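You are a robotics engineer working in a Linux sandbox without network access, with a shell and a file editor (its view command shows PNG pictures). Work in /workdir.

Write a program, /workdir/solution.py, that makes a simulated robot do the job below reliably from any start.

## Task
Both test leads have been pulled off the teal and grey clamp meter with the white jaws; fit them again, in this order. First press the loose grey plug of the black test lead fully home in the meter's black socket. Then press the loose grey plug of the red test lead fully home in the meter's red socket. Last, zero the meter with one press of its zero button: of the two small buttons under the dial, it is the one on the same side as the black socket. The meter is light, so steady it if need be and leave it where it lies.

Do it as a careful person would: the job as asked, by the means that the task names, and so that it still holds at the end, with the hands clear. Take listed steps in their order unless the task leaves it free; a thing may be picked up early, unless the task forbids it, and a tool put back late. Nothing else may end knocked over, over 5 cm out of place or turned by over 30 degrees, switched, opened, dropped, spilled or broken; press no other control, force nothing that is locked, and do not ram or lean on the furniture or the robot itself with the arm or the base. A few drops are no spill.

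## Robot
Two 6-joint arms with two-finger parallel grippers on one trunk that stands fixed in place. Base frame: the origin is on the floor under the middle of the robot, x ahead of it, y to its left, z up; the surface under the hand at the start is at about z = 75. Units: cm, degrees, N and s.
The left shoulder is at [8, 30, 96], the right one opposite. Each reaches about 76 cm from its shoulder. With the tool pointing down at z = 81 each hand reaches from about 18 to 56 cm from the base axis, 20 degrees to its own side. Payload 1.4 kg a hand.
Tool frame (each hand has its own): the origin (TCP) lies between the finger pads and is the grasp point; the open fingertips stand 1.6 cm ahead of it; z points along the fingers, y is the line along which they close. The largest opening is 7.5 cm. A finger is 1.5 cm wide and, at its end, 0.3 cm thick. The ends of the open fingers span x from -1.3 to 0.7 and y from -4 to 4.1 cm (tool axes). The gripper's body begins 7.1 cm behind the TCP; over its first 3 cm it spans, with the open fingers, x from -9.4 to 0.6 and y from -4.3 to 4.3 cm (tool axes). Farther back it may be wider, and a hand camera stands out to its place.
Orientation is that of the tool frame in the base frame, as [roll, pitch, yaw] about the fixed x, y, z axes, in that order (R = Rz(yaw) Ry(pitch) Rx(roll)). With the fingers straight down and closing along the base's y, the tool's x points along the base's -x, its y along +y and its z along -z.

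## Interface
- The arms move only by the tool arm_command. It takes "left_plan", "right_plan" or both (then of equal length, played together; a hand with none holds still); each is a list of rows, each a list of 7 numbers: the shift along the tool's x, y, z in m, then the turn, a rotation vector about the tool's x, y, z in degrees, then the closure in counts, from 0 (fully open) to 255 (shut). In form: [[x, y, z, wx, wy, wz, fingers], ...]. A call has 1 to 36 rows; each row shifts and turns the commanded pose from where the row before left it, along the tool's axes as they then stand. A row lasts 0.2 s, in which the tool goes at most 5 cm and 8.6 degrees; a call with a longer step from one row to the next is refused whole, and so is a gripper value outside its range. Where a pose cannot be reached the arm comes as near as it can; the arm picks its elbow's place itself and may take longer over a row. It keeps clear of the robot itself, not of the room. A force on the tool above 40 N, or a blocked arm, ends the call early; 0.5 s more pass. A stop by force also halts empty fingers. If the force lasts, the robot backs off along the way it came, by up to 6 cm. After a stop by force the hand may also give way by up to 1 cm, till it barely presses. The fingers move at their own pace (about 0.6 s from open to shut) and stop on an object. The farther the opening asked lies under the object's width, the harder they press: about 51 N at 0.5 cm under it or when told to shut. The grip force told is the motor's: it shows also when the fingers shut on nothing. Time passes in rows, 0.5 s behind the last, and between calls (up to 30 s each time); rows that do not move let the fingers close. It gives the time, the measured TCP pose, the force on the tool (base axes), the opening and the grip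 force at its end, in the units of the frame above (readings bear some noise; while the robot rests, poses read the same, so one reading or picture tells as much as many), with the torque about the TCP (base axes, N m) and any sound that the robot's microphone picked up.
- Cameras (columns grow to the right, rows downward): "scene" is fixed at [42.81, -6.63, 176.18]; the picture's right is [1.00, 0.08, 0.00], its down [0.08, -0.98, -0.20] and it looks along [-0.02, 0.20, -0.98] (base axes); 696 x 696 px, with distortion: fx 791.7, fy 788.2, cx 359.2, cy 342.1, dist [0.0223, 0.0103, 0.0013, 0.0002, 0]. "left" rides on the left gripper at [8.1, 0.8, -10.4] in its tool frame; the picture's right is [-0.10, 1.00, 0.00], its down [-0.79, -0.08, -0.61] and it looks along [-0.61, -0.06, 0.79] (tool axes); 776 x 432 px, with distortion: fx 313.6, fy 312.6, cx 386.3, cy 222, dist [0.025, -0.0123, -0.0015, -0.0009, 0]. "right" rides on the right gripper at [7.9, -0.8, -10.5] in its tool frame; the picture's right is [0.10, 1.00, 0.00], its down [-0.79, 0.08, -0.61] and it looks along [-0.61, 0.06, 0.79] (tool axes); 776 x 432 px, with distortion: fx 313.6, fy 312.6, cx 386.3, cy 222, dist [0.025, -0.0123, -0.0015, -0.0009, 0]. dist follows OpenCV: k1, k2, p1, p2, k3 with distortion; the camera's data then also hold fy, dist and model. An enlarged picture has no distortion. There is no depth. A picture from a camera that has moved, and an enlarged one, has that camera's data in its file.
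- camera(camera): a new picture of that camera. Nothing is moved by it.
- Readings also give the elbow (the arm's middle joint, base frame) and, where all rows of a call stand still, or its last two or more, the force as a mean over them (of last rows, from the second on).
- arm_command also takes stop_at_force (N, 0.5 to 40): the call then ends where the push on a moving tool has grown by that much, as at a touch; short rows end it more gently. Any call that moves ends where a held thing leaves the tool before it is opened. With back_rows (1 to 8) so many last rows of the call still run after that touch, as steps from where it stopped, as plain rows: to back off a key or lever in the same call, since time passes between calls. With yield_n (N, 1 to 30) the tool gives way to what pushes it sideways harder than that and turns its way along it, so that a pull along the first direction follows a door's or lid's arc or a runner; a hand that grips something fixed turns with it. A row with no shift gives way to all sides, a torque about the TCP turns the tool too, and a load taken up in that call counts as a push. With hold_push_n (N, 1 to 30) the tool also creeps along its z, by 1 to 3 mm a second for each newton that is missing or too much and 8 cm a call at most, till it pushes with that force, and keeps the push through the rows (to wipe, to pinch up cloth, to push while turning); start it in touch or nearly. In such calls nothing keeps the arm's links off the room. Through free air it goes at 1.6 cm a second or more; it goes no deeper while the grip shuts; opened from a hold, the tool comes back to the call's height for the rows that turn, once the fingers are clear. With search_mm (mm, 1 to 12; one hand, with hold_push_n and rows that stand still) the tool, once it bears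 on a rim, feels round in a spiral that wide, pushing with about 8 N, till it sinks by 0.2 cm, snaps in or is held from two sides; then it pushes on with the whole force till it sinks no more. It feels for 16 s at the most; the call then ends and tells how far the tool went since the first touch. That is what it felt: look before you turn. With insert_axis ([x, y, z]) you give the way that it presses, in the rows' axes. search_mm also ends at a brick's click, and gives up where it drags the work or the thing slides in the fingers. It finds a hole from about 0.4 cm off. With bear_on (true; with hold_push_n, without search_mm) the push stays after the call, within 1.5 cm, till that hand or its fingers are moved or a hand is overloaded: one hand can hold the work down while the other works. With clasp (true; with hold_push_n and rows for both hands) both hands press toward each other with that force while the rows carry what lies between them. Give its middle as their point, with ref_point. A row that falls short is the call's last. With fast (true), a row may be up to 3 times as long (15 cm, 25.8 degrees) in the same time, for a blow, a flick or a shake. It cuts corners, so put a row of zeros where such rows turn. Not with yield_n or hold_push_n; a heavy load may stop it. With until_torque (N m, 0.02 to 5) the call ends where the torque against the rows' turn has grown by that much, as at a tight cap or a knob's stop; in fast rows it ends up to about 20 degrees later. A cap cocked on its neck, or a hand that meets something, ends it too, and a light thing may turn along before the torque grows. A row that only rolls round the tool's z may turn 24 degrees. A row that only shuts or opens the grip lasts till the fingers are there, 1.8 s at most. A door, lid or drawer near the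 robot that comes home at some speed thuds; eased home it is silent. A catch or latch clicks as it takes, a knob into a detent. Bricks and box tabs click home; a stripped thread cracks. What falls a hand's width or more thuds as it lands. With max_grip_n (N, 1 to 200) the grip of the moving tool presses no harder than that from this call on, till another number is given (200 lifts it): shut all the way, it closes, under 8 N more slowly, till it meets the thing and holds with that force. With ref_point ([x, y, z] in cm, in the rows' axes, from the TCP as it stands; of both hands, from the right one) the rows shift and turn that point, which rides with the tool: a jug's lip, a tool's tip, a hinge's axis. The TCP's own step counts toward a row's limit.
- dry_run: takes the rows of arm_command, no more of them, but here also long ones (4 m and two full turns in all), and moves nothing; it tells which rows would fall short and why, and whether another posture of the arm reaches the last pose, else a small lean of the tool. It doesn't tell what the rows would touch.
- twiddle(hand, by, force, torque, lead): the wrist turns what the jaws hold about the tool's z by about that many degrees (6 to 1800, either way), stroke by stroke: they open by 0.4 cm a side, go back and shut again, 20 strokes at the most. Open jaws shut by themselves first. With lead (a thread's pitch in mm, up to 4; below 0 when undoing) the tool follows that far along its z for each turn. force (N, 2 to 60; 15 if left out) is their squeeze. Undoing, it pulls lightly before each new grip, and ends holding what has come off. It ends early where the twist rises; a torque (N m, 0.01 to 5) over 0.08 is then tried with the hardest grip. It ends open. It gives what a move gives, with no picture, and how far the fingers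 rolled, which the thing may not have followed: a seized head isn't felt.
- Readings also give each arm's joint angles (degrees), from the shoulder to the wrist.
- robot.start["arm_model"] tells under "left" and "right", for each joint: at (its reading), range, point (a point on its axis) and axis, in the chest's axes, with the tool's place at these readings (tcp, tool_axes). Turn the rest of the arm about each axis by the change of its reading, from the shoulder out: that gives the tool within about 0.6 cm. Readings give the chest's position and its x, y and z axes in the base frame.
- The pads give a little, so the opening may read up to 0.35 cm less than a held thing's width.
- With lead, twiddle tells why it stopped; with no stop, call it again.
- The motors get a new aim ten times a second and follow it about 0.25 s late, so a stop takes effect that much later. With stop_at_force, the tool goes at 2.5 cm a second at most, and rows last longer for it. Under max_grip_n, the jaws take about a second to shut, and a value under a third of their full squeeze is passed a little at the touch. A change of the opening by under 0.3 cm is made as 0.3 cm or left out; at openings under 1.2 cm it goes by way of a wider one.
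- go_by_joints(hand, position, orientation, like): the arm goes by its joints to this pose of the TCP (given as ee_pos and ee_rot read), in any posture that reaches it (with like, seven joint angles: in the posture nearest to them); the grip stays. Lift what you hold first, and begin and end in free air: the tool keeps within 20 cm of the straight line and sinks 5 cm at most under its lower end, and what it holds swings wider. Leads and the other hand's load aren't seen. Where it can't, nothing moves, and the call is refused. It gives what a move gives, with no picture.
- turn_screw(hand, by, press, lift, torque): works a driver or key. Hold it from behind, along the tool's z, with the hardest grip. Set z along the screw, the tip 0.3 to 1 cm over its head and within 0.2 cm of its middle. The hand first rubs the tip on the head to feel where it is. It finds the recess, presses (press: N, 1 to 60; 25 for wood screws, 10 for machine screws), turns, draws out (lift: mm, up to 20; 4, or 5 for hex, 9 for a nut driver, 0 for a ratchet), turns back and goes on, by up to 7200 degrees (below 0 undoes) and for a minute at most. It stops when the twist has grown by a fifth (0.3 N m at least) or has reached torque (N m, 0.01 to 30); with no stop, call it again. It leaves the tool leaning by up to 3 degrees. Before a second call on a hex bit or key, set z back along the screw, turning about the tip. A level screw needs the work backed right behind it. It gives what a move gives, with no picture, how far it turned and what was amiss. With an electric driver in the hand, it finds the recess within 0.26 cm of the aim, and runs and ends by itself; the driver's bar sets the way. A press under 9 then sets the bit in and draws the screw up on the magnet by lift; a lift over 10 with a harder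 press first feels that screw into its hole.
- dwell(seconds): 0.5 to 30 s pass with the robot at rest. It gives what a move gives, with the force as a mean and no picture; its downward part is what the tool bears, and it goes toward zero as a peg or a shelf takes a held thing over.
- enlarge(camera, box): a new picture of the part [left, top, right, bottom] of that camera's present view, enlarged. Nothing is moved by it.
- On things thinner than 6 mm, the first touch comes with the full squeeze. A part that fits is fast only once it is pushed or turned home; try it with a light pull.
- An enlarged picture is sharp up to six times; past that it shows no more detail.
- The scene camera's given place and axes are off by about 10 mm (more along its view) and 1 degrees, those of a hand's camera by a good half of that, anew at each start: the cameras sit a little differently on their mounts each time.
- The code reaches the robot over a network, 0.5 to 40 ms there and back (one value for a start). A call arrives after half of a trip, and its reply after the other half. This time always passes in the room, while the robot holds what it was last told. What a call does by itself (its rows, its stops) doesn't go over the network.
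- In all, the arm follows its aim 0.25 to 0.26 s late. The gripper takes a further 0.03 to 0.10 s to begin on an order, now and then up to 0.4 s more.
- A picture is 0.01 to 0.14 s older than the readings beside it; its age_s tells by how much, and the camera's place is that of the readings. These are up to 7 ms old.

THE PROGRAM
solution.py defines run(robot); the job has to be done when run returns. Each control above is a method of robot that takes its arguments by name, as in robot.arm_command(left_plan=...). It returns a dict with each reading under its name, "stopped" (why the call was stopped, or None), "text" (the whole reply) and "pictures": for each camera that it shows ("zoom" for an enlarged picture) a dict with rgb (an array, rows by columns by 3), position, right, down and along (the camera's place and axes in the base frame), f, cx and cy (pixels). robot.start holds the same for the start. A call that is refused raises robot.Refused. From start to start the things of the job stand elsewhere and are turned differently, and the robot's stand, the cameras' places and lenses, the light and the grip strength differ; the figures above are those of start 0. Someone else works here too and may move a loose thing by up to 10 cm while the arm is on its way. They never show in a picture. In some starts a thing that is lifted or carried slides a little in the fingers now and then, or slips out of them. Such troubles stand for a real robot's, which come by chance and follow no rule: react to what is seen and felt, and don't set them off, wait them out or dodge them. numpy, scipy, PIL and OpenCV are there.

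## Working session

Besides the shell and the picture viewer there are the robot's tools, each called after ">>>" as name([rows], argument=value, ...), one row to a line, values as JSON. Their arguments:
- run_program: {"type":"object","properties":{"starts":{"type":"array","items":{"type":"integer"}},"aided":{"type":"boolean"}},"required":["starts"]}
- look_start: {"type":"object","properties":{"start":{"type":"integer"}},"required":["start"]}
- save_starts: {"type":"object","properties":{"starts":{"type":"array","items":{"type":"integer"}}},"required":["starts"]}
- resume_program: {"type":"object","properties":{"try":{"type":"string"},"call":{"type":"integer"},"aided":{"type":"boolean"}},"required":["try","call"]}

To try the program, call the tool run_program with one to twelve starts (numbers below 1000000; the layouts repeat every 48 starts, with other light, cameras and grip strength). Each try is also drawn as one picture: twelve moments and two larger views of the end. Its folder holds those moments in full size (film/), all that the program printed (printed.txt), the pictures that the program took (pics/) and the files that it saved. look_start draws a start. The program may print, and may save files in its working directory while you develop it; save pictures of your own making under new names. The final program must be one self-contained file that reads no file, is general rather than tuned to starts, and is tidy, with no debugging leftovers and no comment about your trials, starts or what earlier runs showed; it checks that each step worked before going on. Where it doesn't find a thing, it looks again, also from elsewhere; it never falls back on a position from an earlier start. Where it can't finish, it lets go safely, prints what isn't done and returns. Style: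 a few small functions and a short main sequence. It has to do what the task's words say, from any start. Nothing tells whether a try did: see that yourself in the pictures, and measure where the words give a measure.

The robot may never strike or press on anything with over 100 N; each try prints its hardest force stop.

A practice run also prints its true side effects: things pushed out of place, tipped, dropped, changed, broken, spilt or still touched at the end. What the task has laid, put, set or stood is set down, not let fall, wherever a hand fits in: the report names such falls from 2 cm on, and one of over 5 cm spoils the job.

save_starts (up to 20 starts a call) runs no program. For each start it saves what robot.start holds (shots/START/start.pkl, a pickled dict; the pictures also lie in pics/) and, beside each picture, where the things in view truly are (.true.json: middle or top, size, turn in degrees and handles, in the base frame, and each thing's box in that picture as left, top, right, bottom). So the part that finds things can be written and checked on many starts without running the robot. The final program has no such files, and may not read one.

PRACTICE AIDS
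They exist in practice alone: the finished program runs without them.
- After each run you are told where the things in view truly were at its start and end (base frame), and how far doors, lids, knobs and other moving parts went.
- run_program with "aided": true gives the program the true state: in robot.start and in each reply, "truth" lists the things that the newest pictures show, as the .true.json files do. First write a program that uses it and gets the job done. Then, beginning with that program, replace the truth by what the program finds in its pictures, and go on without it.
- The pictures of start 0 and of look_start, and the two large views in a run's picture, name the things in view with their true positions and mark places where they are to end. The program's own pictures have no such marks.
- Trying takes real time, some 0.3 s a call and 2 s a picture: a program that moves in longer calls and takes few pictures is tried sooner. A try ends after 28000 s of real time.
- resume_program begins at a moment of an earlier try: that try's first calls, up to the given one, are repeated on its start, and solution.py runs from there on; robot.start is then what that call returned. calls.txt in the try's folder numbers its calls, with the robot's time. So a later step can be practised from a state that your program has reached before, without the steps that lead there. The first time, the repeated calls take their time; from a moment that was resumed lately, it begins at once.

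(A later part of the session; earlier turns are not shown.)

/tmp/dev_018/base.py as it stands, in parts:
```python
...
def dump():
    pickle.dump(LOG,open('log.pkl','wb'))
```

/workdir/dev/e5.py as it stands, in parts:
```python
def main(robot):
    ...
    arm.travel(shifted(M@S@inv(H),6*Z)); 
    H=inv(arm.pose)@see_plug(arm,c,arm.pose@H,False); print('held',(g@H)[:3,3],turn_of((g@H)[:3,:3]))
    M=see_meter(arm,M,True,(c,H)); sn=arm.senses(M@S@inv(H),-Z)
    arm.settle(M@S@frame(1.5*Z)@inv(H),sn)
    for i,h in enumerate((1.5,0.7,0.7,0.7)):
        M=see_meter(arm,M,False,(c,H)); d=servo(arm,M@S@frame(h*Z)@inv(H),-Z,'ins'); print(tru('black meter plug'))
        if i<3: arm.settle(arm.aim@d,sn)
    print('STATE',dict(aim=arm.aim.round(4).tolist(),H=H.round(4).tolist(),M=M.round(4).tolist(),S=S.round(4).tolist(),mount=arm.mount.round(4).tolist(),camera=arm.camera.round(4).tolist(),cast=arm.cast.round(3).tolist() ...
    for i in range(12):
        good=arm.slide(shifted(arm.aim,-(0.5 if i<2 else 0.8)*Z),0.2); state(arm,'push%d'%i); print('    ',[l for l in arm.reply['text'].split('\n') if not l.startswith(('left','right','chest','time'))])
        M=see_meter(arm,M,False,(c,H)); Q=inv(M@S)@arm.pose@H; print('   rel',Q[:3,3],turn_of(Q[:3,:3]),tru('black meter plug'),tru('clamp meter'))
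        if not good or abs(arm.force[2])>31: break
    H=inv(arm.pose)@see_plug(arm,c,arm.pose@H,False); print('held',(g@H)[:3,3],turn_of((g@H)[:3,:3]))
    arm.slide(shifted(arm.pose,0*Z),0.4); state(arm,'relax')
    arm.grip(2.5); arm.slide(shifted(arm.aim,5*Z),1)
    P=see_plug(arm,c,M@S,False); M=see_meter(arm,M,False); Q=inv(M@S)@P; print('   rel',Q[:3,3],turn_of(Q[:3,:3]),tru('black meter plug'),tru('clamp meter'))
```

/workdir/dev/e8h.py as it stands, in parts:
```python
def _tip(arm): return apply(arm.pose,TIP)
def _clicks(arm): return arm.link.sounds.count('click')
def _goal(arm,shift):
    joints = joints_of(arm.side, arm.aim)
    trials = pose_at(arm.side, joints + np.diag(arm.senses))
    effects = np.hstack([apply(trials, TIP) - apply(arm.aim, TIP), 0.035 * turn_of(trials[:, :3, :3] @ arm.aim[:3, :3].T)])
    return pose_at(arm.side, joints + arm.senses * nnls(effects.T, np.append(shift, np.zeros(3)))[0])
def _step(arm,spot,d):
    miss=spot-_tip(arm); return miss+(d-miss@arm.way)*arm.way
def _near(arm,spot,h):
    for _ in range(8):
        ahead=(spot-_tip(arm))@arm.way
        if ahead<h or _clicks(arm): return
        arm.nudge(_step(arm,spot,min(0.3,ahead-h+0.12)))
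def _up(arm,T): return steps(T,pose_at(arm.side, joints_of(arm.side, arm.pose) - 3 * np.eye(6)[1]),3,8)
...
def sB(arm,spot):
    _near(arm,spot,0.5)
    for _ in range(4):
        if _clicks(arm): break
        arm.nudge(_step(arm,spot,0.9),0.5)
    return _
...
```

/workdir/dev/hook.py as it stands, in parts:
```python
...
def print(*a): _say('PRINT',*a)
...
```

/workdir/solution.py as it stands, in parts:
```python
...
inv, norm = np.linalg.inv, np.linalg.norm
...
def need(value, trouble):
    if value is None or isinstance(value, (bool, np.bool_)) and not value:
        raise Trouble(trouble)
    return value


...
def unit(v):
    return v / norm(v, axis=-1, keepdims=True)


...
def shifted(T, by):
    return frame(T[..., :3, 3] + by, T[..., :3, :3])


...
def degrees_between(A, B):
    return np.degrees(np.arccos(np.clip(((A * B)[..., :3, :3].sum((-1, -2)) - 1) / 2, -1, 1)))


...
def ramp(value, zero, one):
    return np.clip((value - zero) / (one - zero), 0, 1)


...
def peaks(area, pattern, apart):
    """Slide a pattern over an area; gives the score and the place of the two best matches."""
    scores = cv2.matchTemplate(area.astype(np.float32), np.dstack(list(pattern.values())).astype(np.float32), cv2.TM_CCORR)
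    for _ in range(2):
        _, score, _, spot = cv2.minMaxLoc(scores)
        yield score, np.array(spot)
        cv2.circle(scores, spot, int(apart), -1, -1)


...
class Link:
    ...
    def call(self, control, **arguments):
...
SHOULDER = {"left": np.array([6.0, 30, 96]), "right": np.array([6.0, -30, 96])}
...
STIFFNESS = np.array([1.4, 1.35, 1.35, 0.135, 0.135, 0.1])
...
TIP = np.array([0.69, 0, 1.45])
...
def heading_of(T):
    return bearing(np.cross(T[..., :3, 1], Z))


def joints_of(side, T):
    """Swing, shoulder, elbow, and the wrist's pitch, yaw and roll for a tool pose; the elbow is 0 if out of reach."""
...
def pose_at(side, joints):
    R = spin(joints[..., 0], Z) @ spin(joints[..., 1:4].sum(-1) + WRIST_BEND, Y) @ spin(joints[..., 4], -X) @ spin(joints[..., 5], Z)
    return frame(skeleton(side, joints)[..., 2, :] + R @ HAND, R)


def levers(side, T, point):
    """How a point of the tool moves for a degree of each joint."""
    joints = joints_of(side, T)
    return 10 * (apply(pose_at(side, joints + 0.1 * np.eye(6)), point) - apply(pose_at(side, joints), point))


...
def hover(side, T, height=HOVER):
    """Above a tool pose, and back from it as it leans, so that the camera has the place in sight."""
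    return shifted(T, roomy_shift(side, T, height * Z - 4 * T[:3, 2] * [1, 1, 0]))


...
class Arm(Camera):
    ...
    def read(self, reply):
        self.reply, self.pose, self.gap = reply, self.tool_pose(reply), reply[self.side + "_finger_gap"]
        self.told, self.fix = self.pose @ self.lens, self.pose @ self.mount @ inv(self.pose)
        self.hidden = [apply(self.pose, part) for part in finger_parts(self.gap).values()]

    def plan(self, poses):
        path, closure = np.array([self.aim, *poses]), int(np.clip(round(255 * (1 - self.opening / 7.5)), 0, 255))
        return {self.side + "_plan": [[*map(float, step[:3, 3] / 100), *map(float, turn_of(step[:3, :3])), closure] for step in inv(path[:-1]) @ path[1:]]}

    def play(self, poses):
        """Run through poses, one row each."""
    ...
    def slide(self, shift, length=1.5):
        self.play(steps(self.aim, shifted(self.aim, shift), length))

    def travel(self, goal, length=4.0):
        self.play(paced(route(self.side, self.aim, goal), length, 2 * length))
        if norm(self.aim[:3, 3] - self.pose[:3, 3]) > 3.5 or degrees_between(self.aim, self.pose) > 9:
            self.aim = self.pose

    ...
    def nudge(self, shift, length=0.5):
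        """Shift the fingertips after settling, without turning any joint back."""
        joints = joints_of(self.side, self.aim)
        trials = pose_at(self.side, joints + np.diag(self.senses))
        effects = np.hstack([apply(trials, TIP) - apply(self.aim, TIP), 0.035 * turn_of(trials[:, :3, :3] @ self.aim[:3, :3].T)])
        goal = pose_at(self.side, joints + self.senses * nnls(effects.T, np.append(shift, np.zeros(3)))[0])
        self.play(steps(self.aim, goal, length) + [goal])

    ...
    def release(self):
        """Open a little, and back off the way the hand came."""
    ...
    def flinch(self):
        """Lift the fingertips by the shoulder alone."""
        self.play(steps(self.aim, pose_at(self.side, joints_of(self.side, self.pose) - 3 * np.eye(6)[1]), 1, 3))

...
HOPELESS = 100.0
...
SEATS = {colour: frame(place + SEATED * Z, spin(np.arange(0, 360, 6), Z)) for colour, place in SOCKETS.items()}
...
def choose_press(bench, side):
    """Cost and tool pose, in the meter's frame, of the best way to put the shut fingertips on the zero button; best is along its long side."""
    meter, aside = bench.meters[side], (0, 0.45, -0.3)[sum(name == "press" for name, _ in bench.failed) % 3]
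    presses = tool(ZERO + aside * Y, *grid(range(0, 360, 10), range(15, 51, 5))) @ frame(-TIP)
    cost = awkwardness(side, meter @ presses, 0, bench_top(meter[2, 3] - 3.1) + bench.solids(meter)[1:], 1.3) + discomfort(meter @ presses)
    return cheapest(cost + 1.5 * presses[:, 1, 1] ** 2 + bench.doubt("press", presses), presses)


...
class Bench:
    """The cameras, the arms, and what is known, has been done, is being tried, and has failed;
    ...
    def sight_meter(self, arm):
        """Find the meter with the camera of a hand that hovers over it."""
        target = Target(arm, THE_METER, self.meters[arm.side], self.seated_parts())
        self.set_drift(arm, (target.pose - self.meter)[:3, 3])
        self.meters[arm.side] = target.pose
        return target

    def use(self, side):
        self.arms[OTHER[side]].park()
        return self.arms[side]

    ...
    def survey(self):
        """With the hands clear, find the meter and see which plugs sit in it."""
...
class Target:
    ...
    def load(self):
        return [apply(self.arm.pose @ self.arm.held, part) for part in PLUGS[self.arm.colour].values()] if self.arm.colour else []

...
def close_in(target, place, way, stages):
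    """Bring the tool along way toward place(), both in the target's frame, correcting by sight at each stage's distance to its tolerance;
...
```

>>> run_program(starts=[0], aided=true)

```text
start 0: the program ran to its end; ended at 85 s after 109 calls; force stops 0; side effects: none; picture: runs/025_start0/film.png
truly, at the start (base frame, cm): black meter plug middle [39.6, 15.1, 76.4], turned 6.0 degrees; clamp meter middle [64.2, -0.9, 76.9], turned -93.0 degrees; red meter plug middle [40.0, 8.5, 75.6], turned 89.0 degrees; meter zero button middle [57.8, 0.6, 78.6], slid to -0.0 (shut 0.0, open 0.1); needle post six middle [39.5, -35.5, 78.7], turned to 0.0 degrees (shut 0.0, open 25.0); needle post seven middle [38.1, -35.4, 78.7], turned to 0.0 degrees (shut 0.0, open 25.0); probe needle four middle [42.2, -35.4, 78.9], slid to 0.0 (shut 0.0, open 1.2); needle point three middle [44.6, -33.0, 78.8], turned to 0.2 degrees (shut 0.0, open -6.0); needle post five middle [40.9, -35.5, 78.7], turned to 0.0 degrees (shut 0.0, open 25.0); circuit board middle [43.6, -26.6, 78.6], turned 177.0 degrees; needle post four middle [42.4, -35.7, 78.7], turned to 0.0 degrees (shut 0.0, open 25.0); probe station middle [42.8, -30.5, 76.4], turned 176.0 degrees; board holder middle [43.6, -26.6, 77.9], turned 177.0 degrees; needle point two middle [45.9, -33.2, 78.8], turned to 0.2 degrees (shut 0.0, open -6.0); needle post three middle [43.9, -35.8, 78.7], turned to 0.0 degrees (shut 0.0, open 25.0); needle point one middle [46.9, -33.2, 78.8], turned to 0.2 degrees (shut 0.0, open -6.0)
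truly, at the end (base frame, cm): black meter plug middle [39.6, 15.1, 76.4], turned 6.0 degrees; clamp meter middle [64.2, -1.0, 76.9], turned -93.0 degrees; red meter plug middle [40.0, 8.5, 75.6], turned 89.0 degrees; meter zero button middle [57.8, 0.6, 78.6], slid to -0.0 (shut 0.0, open 0.1); meter dial middle [60.8, -0.7, 78.9], turned to 35.0 degrees (shut 0.0, open 105.0); meter hold button middle [57.7, -1.6, 78.6], slid to -0.0 (shut 0.0, open 0.1); clamp jaw trigger middle [67.4, 2.1, 76.8], turned to -0.0 degrees (shut 0.0, open 18.0); debug adapter middle [51.6, -11.3, 76.4], turned -180.0 degrees; small usb plug middle [62.1, -12.7, 76.0], turned -73.0 degrees; ribbon cable middle [51.4, -13.7, 76.4], turned to -0.1 degrees (shut 0.0, open 80.0); rechargeable battery middle [70.0, 14.5, 76.0], turned 90.0 degrees; ribbon cable middle [51.4, -15.4, 76.6], turned to -0.0 degrees (shut 0.0, open 80.0); cartridge fuse middle [59.5, 20.0, 75.3], turned -11.0 degrees; probe needle seven middle [36.8, -39.1, 78.9], slid to 0.0 (shut 0.0, open 1.2); debug programmer middle [63.5, -17.2, 76.3], turned -73.0 degrees; ribbon cable middle [52.2, -17.6, 77.0], turned to 0.2 degrees (shut 0.0, open 80.0)
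truly, parts that move: meter zero button slides from 0 (shut) to 1 (open) mm: -0 at the start, -0 to 1 on the way, -0 at the end; needle post six turns from 0 (shut) to 25 (open) degrees: 0 at the start, 0 to 0 on the way, 0 at the end; needle post seven turns from 0 (shut) to 25 (open) degrees: 0 at the start, 0 to 0 on the way, 0 at the end; probe needle four slides from 0 (shut) to 12 (open) mm: 0 at the start, 0 to 0 on the way, 0 at the end; needle point three turns from 0 (shut) to -6 (open) degrees: 0.2 at the start, 0.2 to 0.2 on the way, 0.2 at the end; needle post five turns from 0 (shut) to 25 (open) degrees: 0 at the start, 0 to 0 on the way, 0 at the end; needle post four turns from 0 (shut) to 25 (open) degrees: 0 at the start, 0 to 0 on the way, 0 at the end; needle point two turns from 0 (shut) to -6 (open) degrees: 0.2 at the start, 0.2 to 0.2 on the way, 0.2 at the end
e)] 1
dn [-0.03 -0.02 -0.13] lag [ 0.14  1.79  0.79 -0.7   1.23  0.76] F [-1.9  0.6  4.4] clicks 1 [(0.1, None)] 1
dn [-0.01 -0.01 -0.14] lag [ 0.13  1.95  0.66 -0.69  1.3   0.74] F [0.2 0.2 5.5] clicks 1 [(0.1, None)] 1
dn [-0.   -0.02 -0.15] lag [ 0.1   1.99  0.77 -0.87  1.46  0.71] F [ 2.3 -0.3  5.8] clicks 1 [(0.1, None)] 1
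dn [-0.03 -0.01 -0.15] lag [ 0.11  2.2   0.6  -0.9   1.45  0.73] F [-4.   2.   5.5] clicks 1 [(0.1, None)] 1
dw [-0.03 -0.01 -0.15] lag [ 0.11  2.2   0.6  -0.9   1.45  0.73] F [-4.7  2.1  5.6] clicks 1 [(0.1, None)] 1
dw [-0.03 -0.02 -0.14] lag [ 0.1   2.11  0.81 -1.11  1.53  0.67] F [-4.1  2.8  6.4] clicks 1 [(0.1, None)] 1
dw [-0.02 -0.02 -0.14] lag [ 0.07  2.13  0.73 -0.97  1.61  0.7 ] F [-4.6  2.3  5.3] clicks 1 [(0.1, None)] 1
up [-0.03 -0.05 -0.13] lag [ 0.09  2.02  0.71 -0.84  1.6   0.71] F [-2.4  1.5  4.8] clicks 1 [(0.1, None)] 1
up [-0.02 -0.06 -0.1 ] lag [ 0.07  1.75  0.8  -0.57  1.6   0.72] F [ 1.1 -0.6  5.5] clicks 1 [(0.1, None)] 1
up [ 0.01 -0.04 -0.08] lag [ 0.03  1.47  0.88 -0.28  1.63  0.69] F [ 2.4 -1.1  4.1] clicks 1 [(0.1, None)] 1
up [-0.04 -0.1  -0.08] lag [0.05 1.37 0.56 0.22 1.59 0.68] F [2.6 0.  4.9] clicks 1 [(0.1, None)] 1
up [-0.02 -0.03 -0.07] lag [-0.09  1.2   0.41  0.45  1.67  0.54] F [-3.4  1.1  3.6] clicks 1 [(0.1, None)] 1
up [-0.08 -0.22 -0.05] lag [-0.02  1.09  0.19  0.77  1.68  0.51] F [ 2.2 -0.1  2.7] clicks 1 [(0.1, None)] 1
up [-0.09 -0.2  -0.03] lag [-0.09  1.07 -0.23  1.17  1.73  0.44] F [0.2 0.9 2.7] clicks 1 [(0.1, None)] 1
up [-0.1  -0.19  0.  ] lag [-0.12  1.08 -0.61  1.41  1.55  0.33] F [-4.9  2.1  1.4] clicks 1 [(0.1, None)] 1
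up [-0.01 -0.11  0.12] lag [-0.12  1.02 -0.44  0.96  1.05  0.25] F [-5.4  1.9  1.2] clicks 1 [(0.02, None)] 1
up [-0.07  0.02  0.15] lag [-0.2   1.07 -0.71  0.63  0.71  0.14] F [-7.2  2.2  0.7] clicks 1 [(-0.0, None)] 1
up [0.06 0.   0.22] lag [-0.25  0.62  0.08 -0.27  0.75 -0.04] F [-6.7  2.7  0.3] clicks 1 [(-0.0, None)] 1
up [-0.12  0.09  0.2 ] lag [-0.25 -0.07  0.2  -0.31  0.79 -0.05] F [-5.3  2.5 -0.8] clicks 1 [(-0.0, None)] 1
up [-0.03  0.09  0.23] lag [-0.21 -0.51  0.1  -0.01  0.54  0.13] F [ 2.1  0.  -0.8] clicks 1 [(0.01, None)] 1
up [-0.1   0.09  0.29] lag [-0.21 -0.78 -0.19 -0.    0.6   0.03] F [-1.8  0.4 -1.2] clicks 1 [(-0.0, None)] 1
up [0.04 0.07 0.51] lag [-0.19 -1.12 -0.01 -0.09  0.38 -0.01] F [ 2.5 -0.9 -1.1] clicks 1 [(-0.0, None)] 1
up [ 0.47 -0.09  1.61] lag [-0.2  -1.03  0.05 -0.07  0.25  0.03] F [ 3.2 -1.9 -2. ] clicks 1 [(-0.0, None)] 1
```

```bash
cd /workdir; head -19 runs/025_start0/printed.txt
```

```text
dn [ 0.1  -0.05  0.24] lag [ 0.07  0.83 -0.07 -0.16 -0.32  0.1 ] F [-0.1 -1.6  1.4] clicks 0 [(-0.0, None)] 0
dn [ 0.08 -0.05  0.03] lag [ 0.08  0.66 -0.08  0.25 -0.27  0.15] F [ 2.5 -1.6  2.7] clicks 1 [(0.09, None)] 1
dn [ 0.07 -0.07  0.01] lag [ 0.11  0.7  -0.03  0.39 -0.26  0.28] F [ 2.1 -2.1  2.4] clicks 1 [(0.1, None)] 1
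dn [ 0.02 -0.06  0.04] lag [ 0.09  0.81 -0.06  0.47 -0.05  0.42] F [-3.5  0.3  1.6] clicks 1 [(0.07, None)] 1
dn [ 0.06 -0.02  0.04] lag [ 0.09  0.76  0.3   0.16 -0.05  0.42] F [ 0.6 -0.5  1.7] clicks 1 [(0.07, None)] 1
dn [ 0.05 -0.06 -0.01] lag [ 0.08  0.62  0.67 -0.07  0.14  0.34] F [ 1.3 -0.8  2.3] clicks 1 [(0.1, None)] 1
dn [ 0.03 -0.06 -0.02] lag [ 0.13  0.66  0.81 -0.18  0.1   0.41] F [ 3.4 -1.4  3. ] clicks 1 [(0.1, None)] 1
dn [ 0.02 -0.06 -0.03] lag [ 0.06  0.65  0.95 -0.23  0.48  0.42] F [ 3.8 -0.5  3.8] clicks 1 [(0.1, None)] 1
dn [ 0.03 -0.01 -0.04] lag [ 0.02  0.81  0.74 -0.    0.63  0.44] F [-2.3  0.   2.8] clicks 1 [(0.1, None)] 1
dn [ 0.02 -0.06 -0.02] lag [0.05 1.09 0.35 0.41 0.64 0.59] F [ 5.3 -2.2  3.1] clicks 1 [(0.1, None)] 1
dn [ 0.02 -0.07 -0.04] lag [0.1  1.1  0.54 0.25 0.6  0.64] F [ 5.1 -1.6  4. ] clicks 1 [(0.1, None)] 1
dn [ 0.   -0.08 -0.05] lag [0.02 1.07 0.66 0.23 1.14 0.66] F [ 5.5 -1.7  3.2] clicks 1 [(0.1, None)] 1
dn [ 0.   -0.05 -0.06] lag [0.06 1.16 0.72 0.1  1.12 0.7 ] F [ 3.5 -0.9  4.5] clicks 1 [(0.1, None)] 1
dn [ 0.01 -0.03 -0.06] lag [ 0.04  1.2   0.84 -0.06  1.28  0.69] F [ 2.7 -1.4  4.7] clicks 1 [(0.1, None)] 1
dn [ 0.02 -0.02 -0.07] lag [ 0.05  1.26  0.94 -0.21  1.27  0.7 ] F [ 2.6 -1.9  3.9] clicks 1 [(0.1, None)] 1
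dn [-0.02 -0.05 -0.1 ] lag [ 0.1   1.39  0.86 -0.23  1.24  0.75] F [1.5 0.1 4.1] clicks 1 [(0.1, None)] 1
dn [-0.02  0.   -0.11] lag [ 0.1   1.53  0.82 -0.37  1.25  0.74] F [-0.5  0.5  4.7] clicks 1 [(0.1, None)] 1
dn [-0.03 -0.02 -0.13] lag [ 0.12  1.65  0.79 -0.5   1.23  0.76] F [-2.5  1.3  5.4] clicks 1 [(0.1, None)] 1
dn [-0.03 -0.02 -0.13] lag [ 0.14  1.79  0.79 -0.7   1.23  0.76] F [-1.9  0.6  4.4] clicks 1 [(0.1, None)] 1
```

```bash
cd /workdir; cat > dev/e10.py <<'E'
SH=np.eye(6)[1]
def _rate(arm): return -levers(arm.side,arm.pose,TIP)[1,2]
def _js(arm): return joints_of(arm.side,arm.aim)
def _ramp(arm,q,n,hold=1): arm.play(list(pose_at(arm.side,np.vstack([np.linspace(_js(arm),q,n+1)[1:]]+[q]*hold))))
def sE(arm,spot):
    for _ in range(30):
        if _clicks(arm): break
        arm.nudge(_step(arm,spot,0.08))
def sF(arm,spot): _ramp(arm,joints_of(arm.side,_goal(arm,_step(arm,spot,1.4))),20)
def sG(arm,spot): _ramp(arm,_js(arm)+SH*1.6/_rate(arm),1)
def sK(arm,spot): _ramp(arm,_js(arm)+SH*1.6/_rate(arm),16)
def sH(arm,spot): _ramp(arm,joints_of(arm.side,_goal(arm,_step(arm,spot,1.6))),2)
def sI(arm,spot):
    arm.read(arm.link.call('arm_command',**arm.plan([arm.aim]*6),hold_push_n=3,insert_axis=[float(v) for v in arm.aim[:3,:3].T@arm.way]))
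def sL(arm,spot):
    q=joints_of(arm.side,_goal(arm,_step(arm,spot,0.5)))-4*levers(arm.side,arm.pose,TIP)[:,2]/np.radians(100)/STIFFNESS*[1,1.3,1,0.3,0.3,0.3]
    _ramp(arm,q,1)
def f1(arm,q): arm.flinch()
def f2(arm,q): _ramp(arm,_js(arm)-4.2*SH,1,0)
def f3(arm,q): _ramp(arm,_js(arm)-4.2*SH,14,0)
def run(robot):
    bench=Bench(robot); bench.survey(); out=[]
    bench.seated={'black':SEATS['black'][25],'red':SEATS['red'][35]}; bench.seated_parts=lambda:[]
    rng=np.random.default_rng(int(bench.meter[0,3]*100)); tried=[]
    bench.doubt=lambda what,poses:sum(8*ramp(degrees_between(poses,T),60,0) for T in tried)
    for k in range(3):
        line=''
        try:
            arm=bench.use(min(SHOULDER,key=lambda side:choose_press(bench,side)[0])); arm.opening=0
            cost,press=choose_press(bench,arm.side); tried.append(press); need(cost<HOPELESS,'reach')
            arm.travel(hover(arm.side,bench.meters[arm.side]@press)); meter=bench.sight_meter(arm)
            line=f"{arm.side[0]} h{heading_of(press):.0f} t{np.degrees(np.arcsin(-press[2,0])):.0f}:"
            close_in(meter,lambda:press,-Z,[(3.5,0.5)]); follow=meter.follow
            for j,s in enumerate([s for _ in range(3) for s in rng.permutation([sE,sF,sG,sK,sH,sI,sL])]):
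              try:
                meter.follow=follow if j%7==0 else lambda:None
                spot=close_in(meter,lambda:press,press[:3,2] if s is sH else -Z,[(1.0,0.12)])
                arm.link.sounds=''; _near(arm,spot,0.55); early=_clicks(arm); q=_js(arm); f=(f1,f2,f3)[rng.integers(3)]
                if not early: s(arm,spot)
                c=_clicks(arm); d=(inv(meter.pose)[:3,:3]@(_tip(arm)-spot)); F=arm.reply[arm.side+'_force'][2]
                if s is sI: arm.aim=pose_at(arm.side,q); f=f1
                f(arm,q)
                line+=f" {'n' if early else s.__name__[1]}{c}"+(f"+{_clicks(arm)-c}{f.__name__}" if _clicks(arm)>c else '')
                out.append(dict(k=k,side=arm.side,press=press,s='near' if early else s.__name__,f=f.__name__,c=c,total=_clicks(arm),d=d,F=F))
                if s is sI: arm.slide(Z)
              except Trouble as t:
                line+=f' [{s.__name__} {str(t)[:30]}]'; arm.flinch()
            arm.release()
        except Trouble as t:
            line+=f'trouble {t}'; arm.release()
        out.append(line)
    import pickle; pickle.dump(out,open('out.pkl','wb'))
E
cat dev/p[1-6]_*.py dev/e8h.py dev/e10.py > solution.py; python3 -c "exec(open('solution.py').read())"
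cat > dev/t40.py <<'E'
import pickle,glob,sys,collections,numpy as np
np.set_printoptions(precision=2,suppress=True)
C=collections.defaultdict(collections.Counter); D=collections.defaultdict(list)
for f in sorted(glob.glob(f'runs/{sys.argv[1]}_*/out.pkl')):
    for o in pickle.load(open(f,'rb')):
        if isinstance(o,str): print(f[9:-8],o)
        else: C[o['s']][o['c']]+=1; C[o['f']][o['total']-o['c']]+=1; D[o['s']].append([*abs(o['d'][:2]),o['d'][2],o['F']])
for s in sorted(C): print(s,sorted(C[s].items()),np.mean(D[s],0) if D[s] else '')
E
```

```text
(no output)
```

>>> run_program(starts=[0,2,3,9])

```text
start 0: the program ran to its end; ended at 868 s after 589 calls; force stops 0; side effects: none; picture: runs/026_start0/film.png
truly, at the start (base frame, cm): black meter plug middle [39.6, 15.1, 76.4], turned 6.0 degrees; clamp meter middle [64.2, -0.9, 76.9], turned -93.0 degrees; red meter plug middle [40.0, 8.5, 75.6], turned 89.0 degrees; meter zero button middle [57.8, 0.6, 78.6], slid to -0.0 (shut 0.0, open 0.1); needle post six middle [39.5, -35.5, 78.7], turned to 0.0 degrees (shut 0.0, open 25.0); needle post seven middle [38.1, -35.4, 78.7], turned to 0.0 degrees (shut 0.0, open 25.0); probe needle four middle [42.2, -35.4, 78.9], slid to 0.0 (shut 0.0, open 1.2); needle point three middle [44.6, -33.0, 78.8], turned to 0.2 degrees (shut 0.0, open -6.0); needle post five middle [40.9, -35.5, 78.7], turned to 0.0 degrees (shut 0.0, open 25.0); circuit board middle [43.6, -26.6, 78.6], turned 177.0 degrees; needle post four middle [42.4, -35.7, 78.7], turned to 0.0 degrees (shut 0.0, open 25.0); probe station middle [42.8, -30.5, 76.4], turned 176.0 degrees; board holder middle [43.6, -26.6, 77.9], turned 177.0 degrees; needle point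 two middle [45.9, -33.2, 78.8], turned to 0.2 degrees (shut 0.0, open -6.0); needle post three middle [43.9, -35.8, 78.7], turned to 0.0 degrees (shut 0.0, open 25.0); needle point one middle [46.9, -33.2, 78.8], turned to 0.2 degrees (shut 0.0, open -6.0)
truly, at the end (base frame, cm): black meter plug middle [39.6, 15.1, 76.4], turned 7.0 degrees; clamp meter middle [62.4, -1.6, 77.0], turned -94.0 degrees; red meter plug middle [40.0, 8.5, 75.6], turned 89.0 degrees; meter zero button middle [56.1, 0.0, 78.5], slid to -0.0 (shut 0.0, open 0.1); meter hold button middle [55.9, -2.2, 78.6], slid to -0.0 (shut 0.0, open 0.1); meter dial middle [59.0, -1.3, 78.9], turned to 35.3 degrees (shut 0.0, open 105.0); clamp jaw trigger middle [65.7, 1.3, 76.9], turned to -0.0 degrees (shut 0.0, open 18.0); debug adapter middle [51.6, -11.3, 76.4], turned 180.0 degrees; usb stick middle [63.9, 10.9, 75.4], turned -110.0 degrees; small usb plug middle [62.1, -12.7, 76.0], turned -73.0 degrees; ribbon cable middle [51.4, -13.8, 76.4], turned to -0.8 degrees (shut 0.0, open 80.0); ribbon cable middle [51.3, -15.4, 76.6], turned to -0.1 degrees (shut 0.0, open 80.0); cartridge fuse middle [59.5, 15.0, 75.3], turned -11.0 degrees; probe needle seven middle [36.8, -39.1, 78.9], slid to 0.0 (shut 0.0, open 1.2); probe needle six middle [38.3, -39.5, 79.0], slid to 0.0 (shut 0.0, open 1.2); ribbon cable middle [52.2, -17.6, 77.0], turned to 0.2 degrees (shut 0.0, open 80.0)
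truly, parts that move: meter zero button slides from 0 (shut) to 1 (open) mm: -0 at the start, -0 to 1 on the way, -0 at the end; needle post six turns from 0 (shut) to 25 (open) degrees: 0 at the start, 0 to 0 on the way, 0 at the end; needle post seven turns from 0 (shut) to 25 (open) degrees: 0 at the start, 0 to 0 on the way, 0 at the end; probe needle four slides from 0 (shut) to 12 (open) mm: 0 at the start, 0 to 0 on the way, 0 at the end; needle point three turns from 0 (shut) to -6 (open) degrees: 0.2 at the start, 0.2 to 0.2 on the way, 0.2 at the end; needle post five turns from 0 (shut) to 25 (open) degrees: 0 at the start, 0 to 0 on the way, 0 at the end; needle post four turns from 0 (shut) to 25 (open) degrees: 0 at the start, 0 to 0 on the way, 0 at the end; needle point two turns from 0 (shut) to -6 (open) degrees: 0.2 at the start, 0.2 to 0.2 on the way, 0.2 at the end

start 2: the program ran to its end; ended at 839 s after 557 calls; force stops 0; side effects: none; picture: runs/026_start2/film.png
truly, at the start (base frame, cm): black meter plug middle [39.1, -2.8, 76.0], turned 10.0 degrees; clamp meter middle [55.7, -4.1, 76.7], turned -120.0 degrees; red meter plug middle [29.9, -10.5, 75.8], turned -127.0 degrees; meter zero button middle [50.7, 0.1, 78.4], slid to -0.0 (shut 0.0, open 0.1); circuit board middle [38.6, -31.6, 78.6], turned 177.0 degrees; board holder middle [38.6, -31.6, 77.9], turned 177.0 degrees; red hook-up wire middle [41.8, -23.6, 78.3]; needle point three middle [39.6, -38.0, 78.8], turned to 0.2 degrees (shut 0.0, open -6.0); needle point two middle [40.9, -38.2, 78.8], turned to 0.2 degrees (shut 0.0, open -6.0); black hook-up wire middle [42.0, -23.6, 78.0]; needle point one middle [41.9, -38.2, 78.8], turned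 to 0.2 degrees (shut 0.0, open -6.0); blue hook-up wire middle [41.3, -23.4, 78.1]; probe station middle [37.8, -35.5, 76.4], turned 176.0 degrees; orange hook-up wire middle [42.5, -23.8, 77.7]; teal hook-up wire middle [42.8, -23.9, 77.4]; channel one scope probe middle [47.8, -36.4, 78.6], turned 176.0 degrees
truly, at the end (base frame, cm): black meter plug middle [39.5, -3.3, 76.0], turned 12.0 degrees; clamp meter middle [56.6, -4.1, 76.7], turned -119.0 degrees; red meter plug middle [29.9, -10.5, 75.8], turned -127.0 degrees; meter zero button middle [51.6, 0.0, 78.4], slid to -0.0 (shut 0.0, open 0.1); meter dial middle [53.7, -2.5, 78.7], turned to 33.8 degrees (shut 0.0, open 105.0); meter hold button middle [50.5, -2.0, 78.4], slid to -0.0 (shut 0.0, open 0.1); clamp jaw trigger middle [60.8, -2.8, 76.6], turned to -0.0 degrees (shut 0.0, open 18.0); usb stick middle [58.9, 5.9, 75.4], turned -110.0 degrees; debug adapter middle [46.6, -16.3, 76.4], turned -180.0 degrees; small usb plug middle [57.1, -17.7, 76.0], turned -73.0 degrees; cartridge fuse middle [54.5, 10.0, 75.3], turned -11.0 degrees; ribbon cable middle [46.4, -18.7, 76.4], turned to -0.1 degrees (shut 0.0, open 80.0); ribbon cable middle [46.4, -20.4, 76.6], turned to -0.0 degrees (shut 0.0, open 80.0); rechargeable battery middle [65.0, 9.5, 76.0], turned 90.0 degrees; debug programmer middle [58.5, -22.2, 76.3], turned -73.0 degrees; cartridge fuse middle [54.5, 15.0, 75.3], turned -11.0 degrees
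truly, parts that move: meter zero button slides from 0 (shut) to 1 (open) mm: -0 at the start, -0 to 1 on the way, -0 at the end; needle point three turns from 0 (shut) to -6 (open) degrees: 0.2 at the start, 0.2 to 0.2 on the way, 0.2 at the end; needle point two turns from 0 (shut) to -6 (open) degrees: 0.2 at the start, 0.2 to 0.2 on the way, 0.2 at the end; needle point one turns from 0 (shut) to -6 (open) degrees: 0.2 at the start, 0.2 to 0.2 on the way, 0.2 at the end; ribbon cable turns from 0 (shut) to 80 (open) degrees: -0 at the start, -0 to -0 on the way, -0 at the end; ribbon cable turns from 0 (shut) to 80 (open) degrees: -0.1 at the start, -0.1 to -0.1 on the way, -0.1 at the end; ribbon cable turns from 0 (shut) to 80 (open) degrees: 0.2 at the start, 0.2 to 0.2 on the way, 0.2 at the end; probe needle seven slides from 0 (shut) to 12 (open) mm: 0 at the start, 0 to 0 on the way, 0 at the end

start 3: the program ran to its end; ended at 599 s after 401 calls; force stops 0; side effects: none; picture: runs/026_start3/film.png
truly, at the start (base frame, cm): black meter plug middle [34.3, 19.6, 75.9], turned -141.0 degrees; clamp meter middle [61.1, -5.0, 76.7], turned -102.0 degrees; red meter plug middle [35.2, -4.0, 75.6], turned 13.0 degrees; meter zero button middle [55.0, -2.6, 78.4], slid to -0.0 (shut 0.0, open 0.1); circuit board middle [38.6, -31.6, 78.6], turned 177.0 degrees; board holder middle [38.6, -31.6, 77.9], turned 177.0 degrees; red hook-up wire middle [41.8, -23.6, 78.3]; blue hook-up wire middle [41.3, -23.4, 78.1]; black hook-up wire middle [42.0, -23.6, 78.0]; orange hook-up wire middle [42.5, -23.8, 77.7]; needle point three middle [39.6, -38.0, 78.8], turned to 0.2 degrees (shut 0.0, open -6.0); needle point two middle [40.9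, -38.2, 78.8], turned to 0.2 degrees (shut 0.0, open -6.0); teal hook-up wire middle [42.8, -23.9, 77.4]; probe station middle [37.8, -35.5, 76.4], turned 176.0 degrees; needle point one middle [41.9, -38.2, 78.8], turned to 0.2 degrees (shut 0.0, open -6.0); channel one scope probe middle [47.8, -36.4, 78.6], turned 176.0 degrees
truly, at the end (base frame, cm): black meter plug middle [34.3, 19.5, 75.9], turned -141.0 degrees; clamp meter middle [62.1, -5.7, 76.8], turned -109.0 degrees; red meter plug middle [35.3, -4.1, 75.6], turned 15.0 degrees; meter zero button middle [56.4, -2.5, 78.4], slid to -0.0 (shut 0.0, open 0.1); meter hold button middle [55.7, -4.5, 78.5], slid to -0.0 (shut 0.0, open 0.1); meter dial middle [58.9, -4.5, 78.7], turned to 36.5 degrees (shut 0.0, open 105.0); usb stick middle [58.9, 5.9, 75.4], turned -110.0 degrees; clamp jaw trigger middle [66.0, -3.6, 76.5], turned to -0.0 degrees (shut 0.0, open 18.0); cartridge fuse middle [54.5, 10.0, 75.3], turned -11.0 degrees; probe needle seven middle [31.8, -44.1, 78.9], slid to 0.0 (shut 0.0, open 1.2); probe needle six middle [33.3, -44.5, 79.0], slid to 0.0 (shut 0.0, open 1.2); probe needle five middle [34.2, -44.4, 78.9], slid to 0.0 (shut 0.0, open 1.2); needle post seven middle [33.1, -40.4, 78.7], turned to 0.0 degrees (shut 0.0, open 25.0); rechargeable battery middle [65.0, 9.5, 76.0], turned 90.0 degrees; needle post six middle [34.5, -40.5, 78.7], turned to 0.0 degrees (shut 0.0, open 25.0); small usb plug middle [57.1, -17.7, 76.0], turned -73.0 degrees
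truly, parts that move: meter zero button slides from 0 (shut) to 1 (open) mm: -0 at the start, -0 to 1 on the way, -0 at the end; needle point three turns from 0 (shut) to -6 (open) degrees: 0.2 at the start, 0.2 to 0.2 on the way, 0.2 at the end; needle point two turns from 0 (shut) to -6 (open) degrees: 0.2 at the start, 0.2 to 0.2 on the way, 0.2 at the end; needle point one turns from 0 (shut) to -6 (open) degrees: 0.2 at the start, 0.2 to 0.2 on the way, 0.2 at the end; ribbon cable turns from 0 (shut) to 80 (open) degrees: -0 at the start, -0 to -0 on the way, -0 at the end; ribbon cable turns from 0 (shut) to 80 (open) degrees: -0.1 at the start, -0.1 to -0.1 on the way, -0.1 at the end; ribbon cable turns from 0 (shut) to 80 (open) degrees: 0.2 at the start, 0.2 to 0.2 on the way, 0.2 at the end; probe needle six slides from 0 (shut) to 12 (open) mm: 0 at the start, 0 to 0 on the way, 0 at the end

start 9: the program ran to its end; ended at 968 s after 644 calls; force stops 1, the hardest at 40 N; side effects: meter dial was changed; picture: runs/026_start9/film.png
truly, at the start (base frame, cm): black meter plug middle [49.1, -2.0, 76.3], turned 113.0 degrees; clamp meter middle [71.3, -4.8, 76.5], turned -77.0 degrees; red meter plug middle [37.8, -8.7, 75.7], turned -126.0 degrees; meter zero button middle [64.8, -5.2, 78.1], slid to -0.0 (shut 0.0, open 0.1); circuit board middle [48.6, -31.6, 78.6], turned 177.0 degrees; board holder middle [48.6, -31.6, 77.9], turned 177.0 degrees; needle post seven middle [43.1, -40.4, 78.7], turned to 0.0 degrees (shut 0.0, open 25.0); needle post six middle [44.5, -40.5, 78.7], turned to 0.0 degrees (shut 0.0, open 25.0); probe station middle [47.8, -35.5, 76.4], turned 176.0 degrees; red test probe middle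 [43.1, -23.0, 75.6], turned -87.0 degrees; needle post five middle [45.9, -40.5, 78.7], turned to 0.0 degrees (shut 0.0, open 25.0); probe needle four middle [47.2, -40.4, 78.9], slid to 0.0 (shut 0.0, open 1.2); needle point three middle [49.6, -38.0, 78.8], turned to 0.2 degrees (shut 0.0, open -6.0); needle post four middle [47.4, -40.7, 78.7], turned to 0.0 degrees (shut 0.0, open 25.0); black test probe middle [46.0, -21.7, 75.6], turned -85.0 degrees; needle point two middle [50.9, -38.2, 78.8], turned to 0.2 degrees (shut 0.0, open -6.0)
truly, at the end (base frame, cm): black meter plug middle [49.1, -2.0, 76.3], turned 113.0 degrees; clamp meter middle [71.5, -3.9, 76.5], turned -80.0 degrees; meter zero button middle [64.9, -4.0, 78.1], slid to -0.0 (shut 0.0, open 0.1); meter dial middle [68.1, -4.5, 78.5], turned to 24.2 degrees (shut 0.0, open 105.0); meter hold button middle [65.3, -6.1, 78.1], slid to -0.0 (shut 0.0, open 0.1); clamp jaw trigger middle [73.9, -0.2, 76.5], turned to -0.0 degrees (shut 0.0, open 18.0); usb stick middle [68.9, 5.9, 75.4], turned -110.0 degrees; cartridge fuse middle [64.5, 10.0, 75.3], turned -11.0 degrees; small usb plug middle [67.1, -17.7, 76.0], turned -73.0 degrees; debug adapter middle [56.6, -16.3, 76.4], turned -180.0 degrees; rechargeable battery middle [75.0, 9.5, 76.0], turned 90.0 degrees; ribbon cable middle [56.4, -18.7, 76.4], turned to -0.1 degrees (shut 0.0, open 80.0); debug programmer middle [68.5, -22.2, 76.3], turned -73.0 degrees; battery tray middle [75.0, 12.5, 75.4], turned -180.0 degrees; cartridge fuse middle [64.5, 15.0, 75.3], turned -11.0 degrees; ribbon cable middle [56.4, -20.4, 76.6], turned to -0.0 degrees (shut 0.0, open 80.0)
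truly, parts that move: meter zero button slides from 0 (shut) to 1 (open) mm: -0 at the start, -0 to 1 on the way, -0 at the end; needle post seven turns from 0 (shut) to 25 (open) degrees: 0 at the start, 0 to 0 on the way, 0 at the end; needle post six turns from 0 (shut) to 25 (open) degrees: 0 at the start, 0 to 0 on the way, 0 at the end; needle post five turns from 0 (shut) to 25 (open) degrees: 0 at the start, 0 to 0 on the way, 0 at the end; probe needle four slides from 0 (shut) to 12 (open) mm: 0 at the start, 0 to 0 on the way, 0 at the end; needle point three turns from 0 (shut) to -6 (open) degrees: 0.2 at the start, 0.2 to 0.2 on the way, 0.2 at the end; needle post four turns from 0 (shut) to 25 (open) degrees: 0 at the start, 0 to 0 on the way, 0 at the end; needle point two turns from 0 (shut) to -6 (open) degrees: 0.2 at the start, 0.2 to 0.2 on the way, 0.2 at the end
```

```bash
cd /workdir; python3 dev/t40.py 026
```

```text
start0 r h60 t40: E1 H4 G3 K1 I4 L2+1f1 F3+2f1 G1+2f1 H4 F0 L0 K0 E0 I0 F3 L1+4f1 H2 K1 I4 E1 G4+1f1
start0 l h-70 t40: F4+1f1 H1 L1 K1 E1 I3+2f1 G2+1f1 E1+1f3 H1 L1 G2 F2+3f3 K2 I3 I2+1f1 G2 H4 L2+1f2 E1 F0 K1
start0 l h0 t35: E1 H1 F4 G2 K1 L1 I4 L1 H2 F3 G3 K1 E1 I3+1f1 L1 H1 E1+1f3 K2+1f1 I3+1f1 G2 F0
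start2 r h80 t30: G2 E2 K2 L1+1f3 F2+1f3 H4 I1 H2 E2 I3+2f1 L1+1f2 G2+1f1 K3 F4+4f1 I3+4f1 G2 E1 K4+2f1 H1 L2+1f2 F3
start2 l h-60 t35: K2 E1 G1 I2 H4 L1+2f3 F1 F2 H4 I1+2f1 K2+1f3 L1 G2 E1 G1 H4+1f2 I2+2f1 L1 F1 K3 E1+1f1
start2 r h130 t30: n2 G2 H2 L2+1f3 [sF the hand does not come to its ] I1 E2 F1 L1+1f1 H4+3f3 G2 I2 K2 E1+4f1 I2+2f1 [sF the hand does not come to its ] G2 n2+2f1 n2 E1 H3
start3 r h70 t30: L1+1f3 K2 E1 I2+1f1 H4+3f3 F4+2f2 G2+1f3 F4+1f1 K2 E2 I2+3f1 H4+2f3 G3+4f1 L2+4f1 K3 E1+2f3 L2+4f1 F3+4f3 I3+4f1 G2 H4+2f1
start3 l h-70 t40:trouble the hand does not come to its place
start3 l h0 t35: E1 K3 G2+1f2 I2+1f1 F2+3f3 H1 L0 K1 H2 L2 G2 E1 I1+3f1 F2+1f1 F2 K2 I2+1f1 E2 H2 G1 L2+3f1
start9 r h50 t50: K2 n1 I1 F1 L1+1f2 G1+1f3 n1 I2 E1 [sF the hand does not come to its ] [sL the hand does not come to its ] G1+1f1 H2 K2 n1 K2 G1+1f1 n1+1f1 n2 [sL the hand does not come to its ] H0
start9 l h-50 t50: n1 K4 I0 L1+2f2 E1 H0 n1 [sL the meter is not where it was] I0 K4 [sE the hand does not come to its ] [sH the hand does not come to its ] F0 [sG the hand does not come to its ] L1 n1 G1 I1 [sK the hand does not come to its ] [sE the hand does not come to its ] H0
start9 r h10 t40: H1 E1 G2 n1 F4+1f3 L2 K1 I3 F4 K1+1f3 L1 H0 E0 G0 H2 [sE the right arm has stopped in r] n1 L2 K2 n1 n1+1f2
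f1 [(0, 57), (1, 19), (2, 10), (3, 3), (4, 8)] 
f2 [(0, 55), (1, 7), (2, 2)] 
f3 [(0, 39), (1, 11), (2, 3), (3, 4), (4, 1)] 
near [(1, 11), (2, 4)] [0.13 0.07 0.15 0.25]
sE [(0, 2), (1, 21), (2, 5)] [0.07 0.06 0.04 1.94]
sF [(0, 4), (1, 4), (2, 6), (3, 5), (4, 7)] [ 0.19  0.14 -0.05  4.24]
sG [(0, 1), (1, 8), (2, 17), (3, 3), (4, 1)] [ 0.09  0.08 -0.02  3.43]
sH [(0, 4), (1, 7), (2, 8), (3, 1), (4, 11)] [ 0.5   0.54 -0.1   3.25]
sI [(0, 3), (1, 6), (2, 10), (3, 8), (4, 3)] [ 0.22  0.15 -0.06  3.69]
sK [(0, 1), (1, 9), (2, 13), (3, 4), (4, 3)] [ 0.15  0.07 -0.04  3.6 ]
sL [(0, 2), (1, 17), (2, 10)] [ 0.15  0.1  -0.16  7.16]
```

```bash
cd /workdir; python3 - <<'E'
import pickle,glob,collections
C=collections.defaultdict(list)
for f in sorted(glob.glob('runs/026_*/out.pkl')):
    for o in pickle.load(open(f,'rb')):
        if not isinstance(o,str) and o['c']: C[o['s'],o['f']].append(o['total']-o['c'])
for k in sorted(C):
    if k[0] in('sE','sL','sK'): print(k,C[k])
s=open('dev/e10.py').read()
a=s.index('def sF'); b=s.index('def run(')
s=s[:a]+'''
def _wind(arm,F): return -F*levers(arm.side,arm.pose,TIP)[:,2]/np.radians(100)/STIFFNESS
def sP(arm,spot):
    for _ in range(30):
        if _clicks(arm): break
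        _ramp(arm,_js(arm)+_wind(arm,0.22),1,0)
def sQ(arm,spot): _ramp(arm,_js(arm)+_wind(arm,4.5),30)
def sW(arm,spot): _ramp(arm,_js(arm)+np.eye(6)[3]*8,24)
def sV(arm,spot): _ramp(arm,_js(arm)+np.eye(6)[2]*2.5,20)
def sL(arm,spot): _ramp(arm,_js(arm)+_wind(arm,5.5),1)
def f2(arm,q): _ramp(arm,_js(arm)-4.2*SH,1,0)
def f4(arm,q):
    T=pose_at(arm.side,joints_of(arm.side,arm.pose)-7*SH); arm.read(arm.link.call('arm_command',**arm.plan([T]),fast=True)); arm.aim=T
def f6(arm,q):
    T=shifted(arm.aim,3*Z-4*arm.aim[:3,2]); arm.read(arm.link.call('arm_command',**arm.plan([T]),fast=True)); arm.aim=T
'''+s[b:]
s=s.replace('range(3):\n        line','range(2):\n        line').replace('for _ in range(3) for s in rng.permutation([sE,sF,sG,sK,sH,sI,sL])','for _ in range(4) for s in rng.permutation([sE,sP,sQ,sW,sV,sL])').replace('j%7==0','j%3==0')
s=s.replace("spot=close_in(meter,lambda:press,press[:3,2] if s is sH else -Z,[(1.0,0.12)])","ahead=(0 if s is sE else 0.17)*unit(press[:3,2]*[1,1,0]); spot=close_in(meter,lambda:shifted(press,ahead),-Z,[(1.0,0.2)])")
s=s.replace('(f1,f2,f3)[','(f2,f4,f6)[').replace("                if s is sI: arm.aim=pose_at(arm.side,q); f=f1\n","").replace("                if s is sI: arm.slide(Z)\n","").replace('_near(arm,spot,0.55)','_near(arm,spot,0.5)').replace('_tip(arm)-spot))','_tip(arm)-spot))+ahead')
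s=s.replace("""            line+=f'trouble {t}'; arm.release()""","""            line+=f'trouble {t}'; arm.release()""")
open('dev/e11.py','w').write(s)
s=open('dev/e8h.py').read().replace('min(0.3,ahead-h+0.12)','min(0.2,ahead-h+0.06)').replace('range(8)','range(12)'); open('dev/e8h.py','w').write(s)
E
(cat dev/p[1-6]_*.py dev/e8h.py dev/e11.py; echo "_LIMIT=2000"; cat dev/hook.py) > solution.py; python3 -c "exec(open('solution.py').read())"; grep -n "sI\|sH" dev/e11.py
```

```text
('sE', 'f1') [0, 0, 0, 0, 0, 1, 4, 0, 0, 0, 0]
('sE', 'f2') [0, 0, 0, 0, 0, 0, 0, 0, 0]
('sE', 'f3') [1, 1, 0, 0, 2, 0]
('sK', 'f1') [0, 0, 0, 1, 2, 0, 0, 0, 0]
('sK', 'f2') [0, 0, 0, 0, 0, 0, 0, 0, 0, 0, 0, 0]
('sK', 'f3') [0, 0, 0, 1, 0, 0, 0, 1]
('sL', 'f1') [1, 4, 0, 1, 4, 4, 3, 0, 0]
('sL', 'f2') [1, 0, 0, 1, 1, 0, 1, 2, 0, 0]
('sL', 'f3') [0, 0, 0, 1, 2, 1, 1, 0]
```

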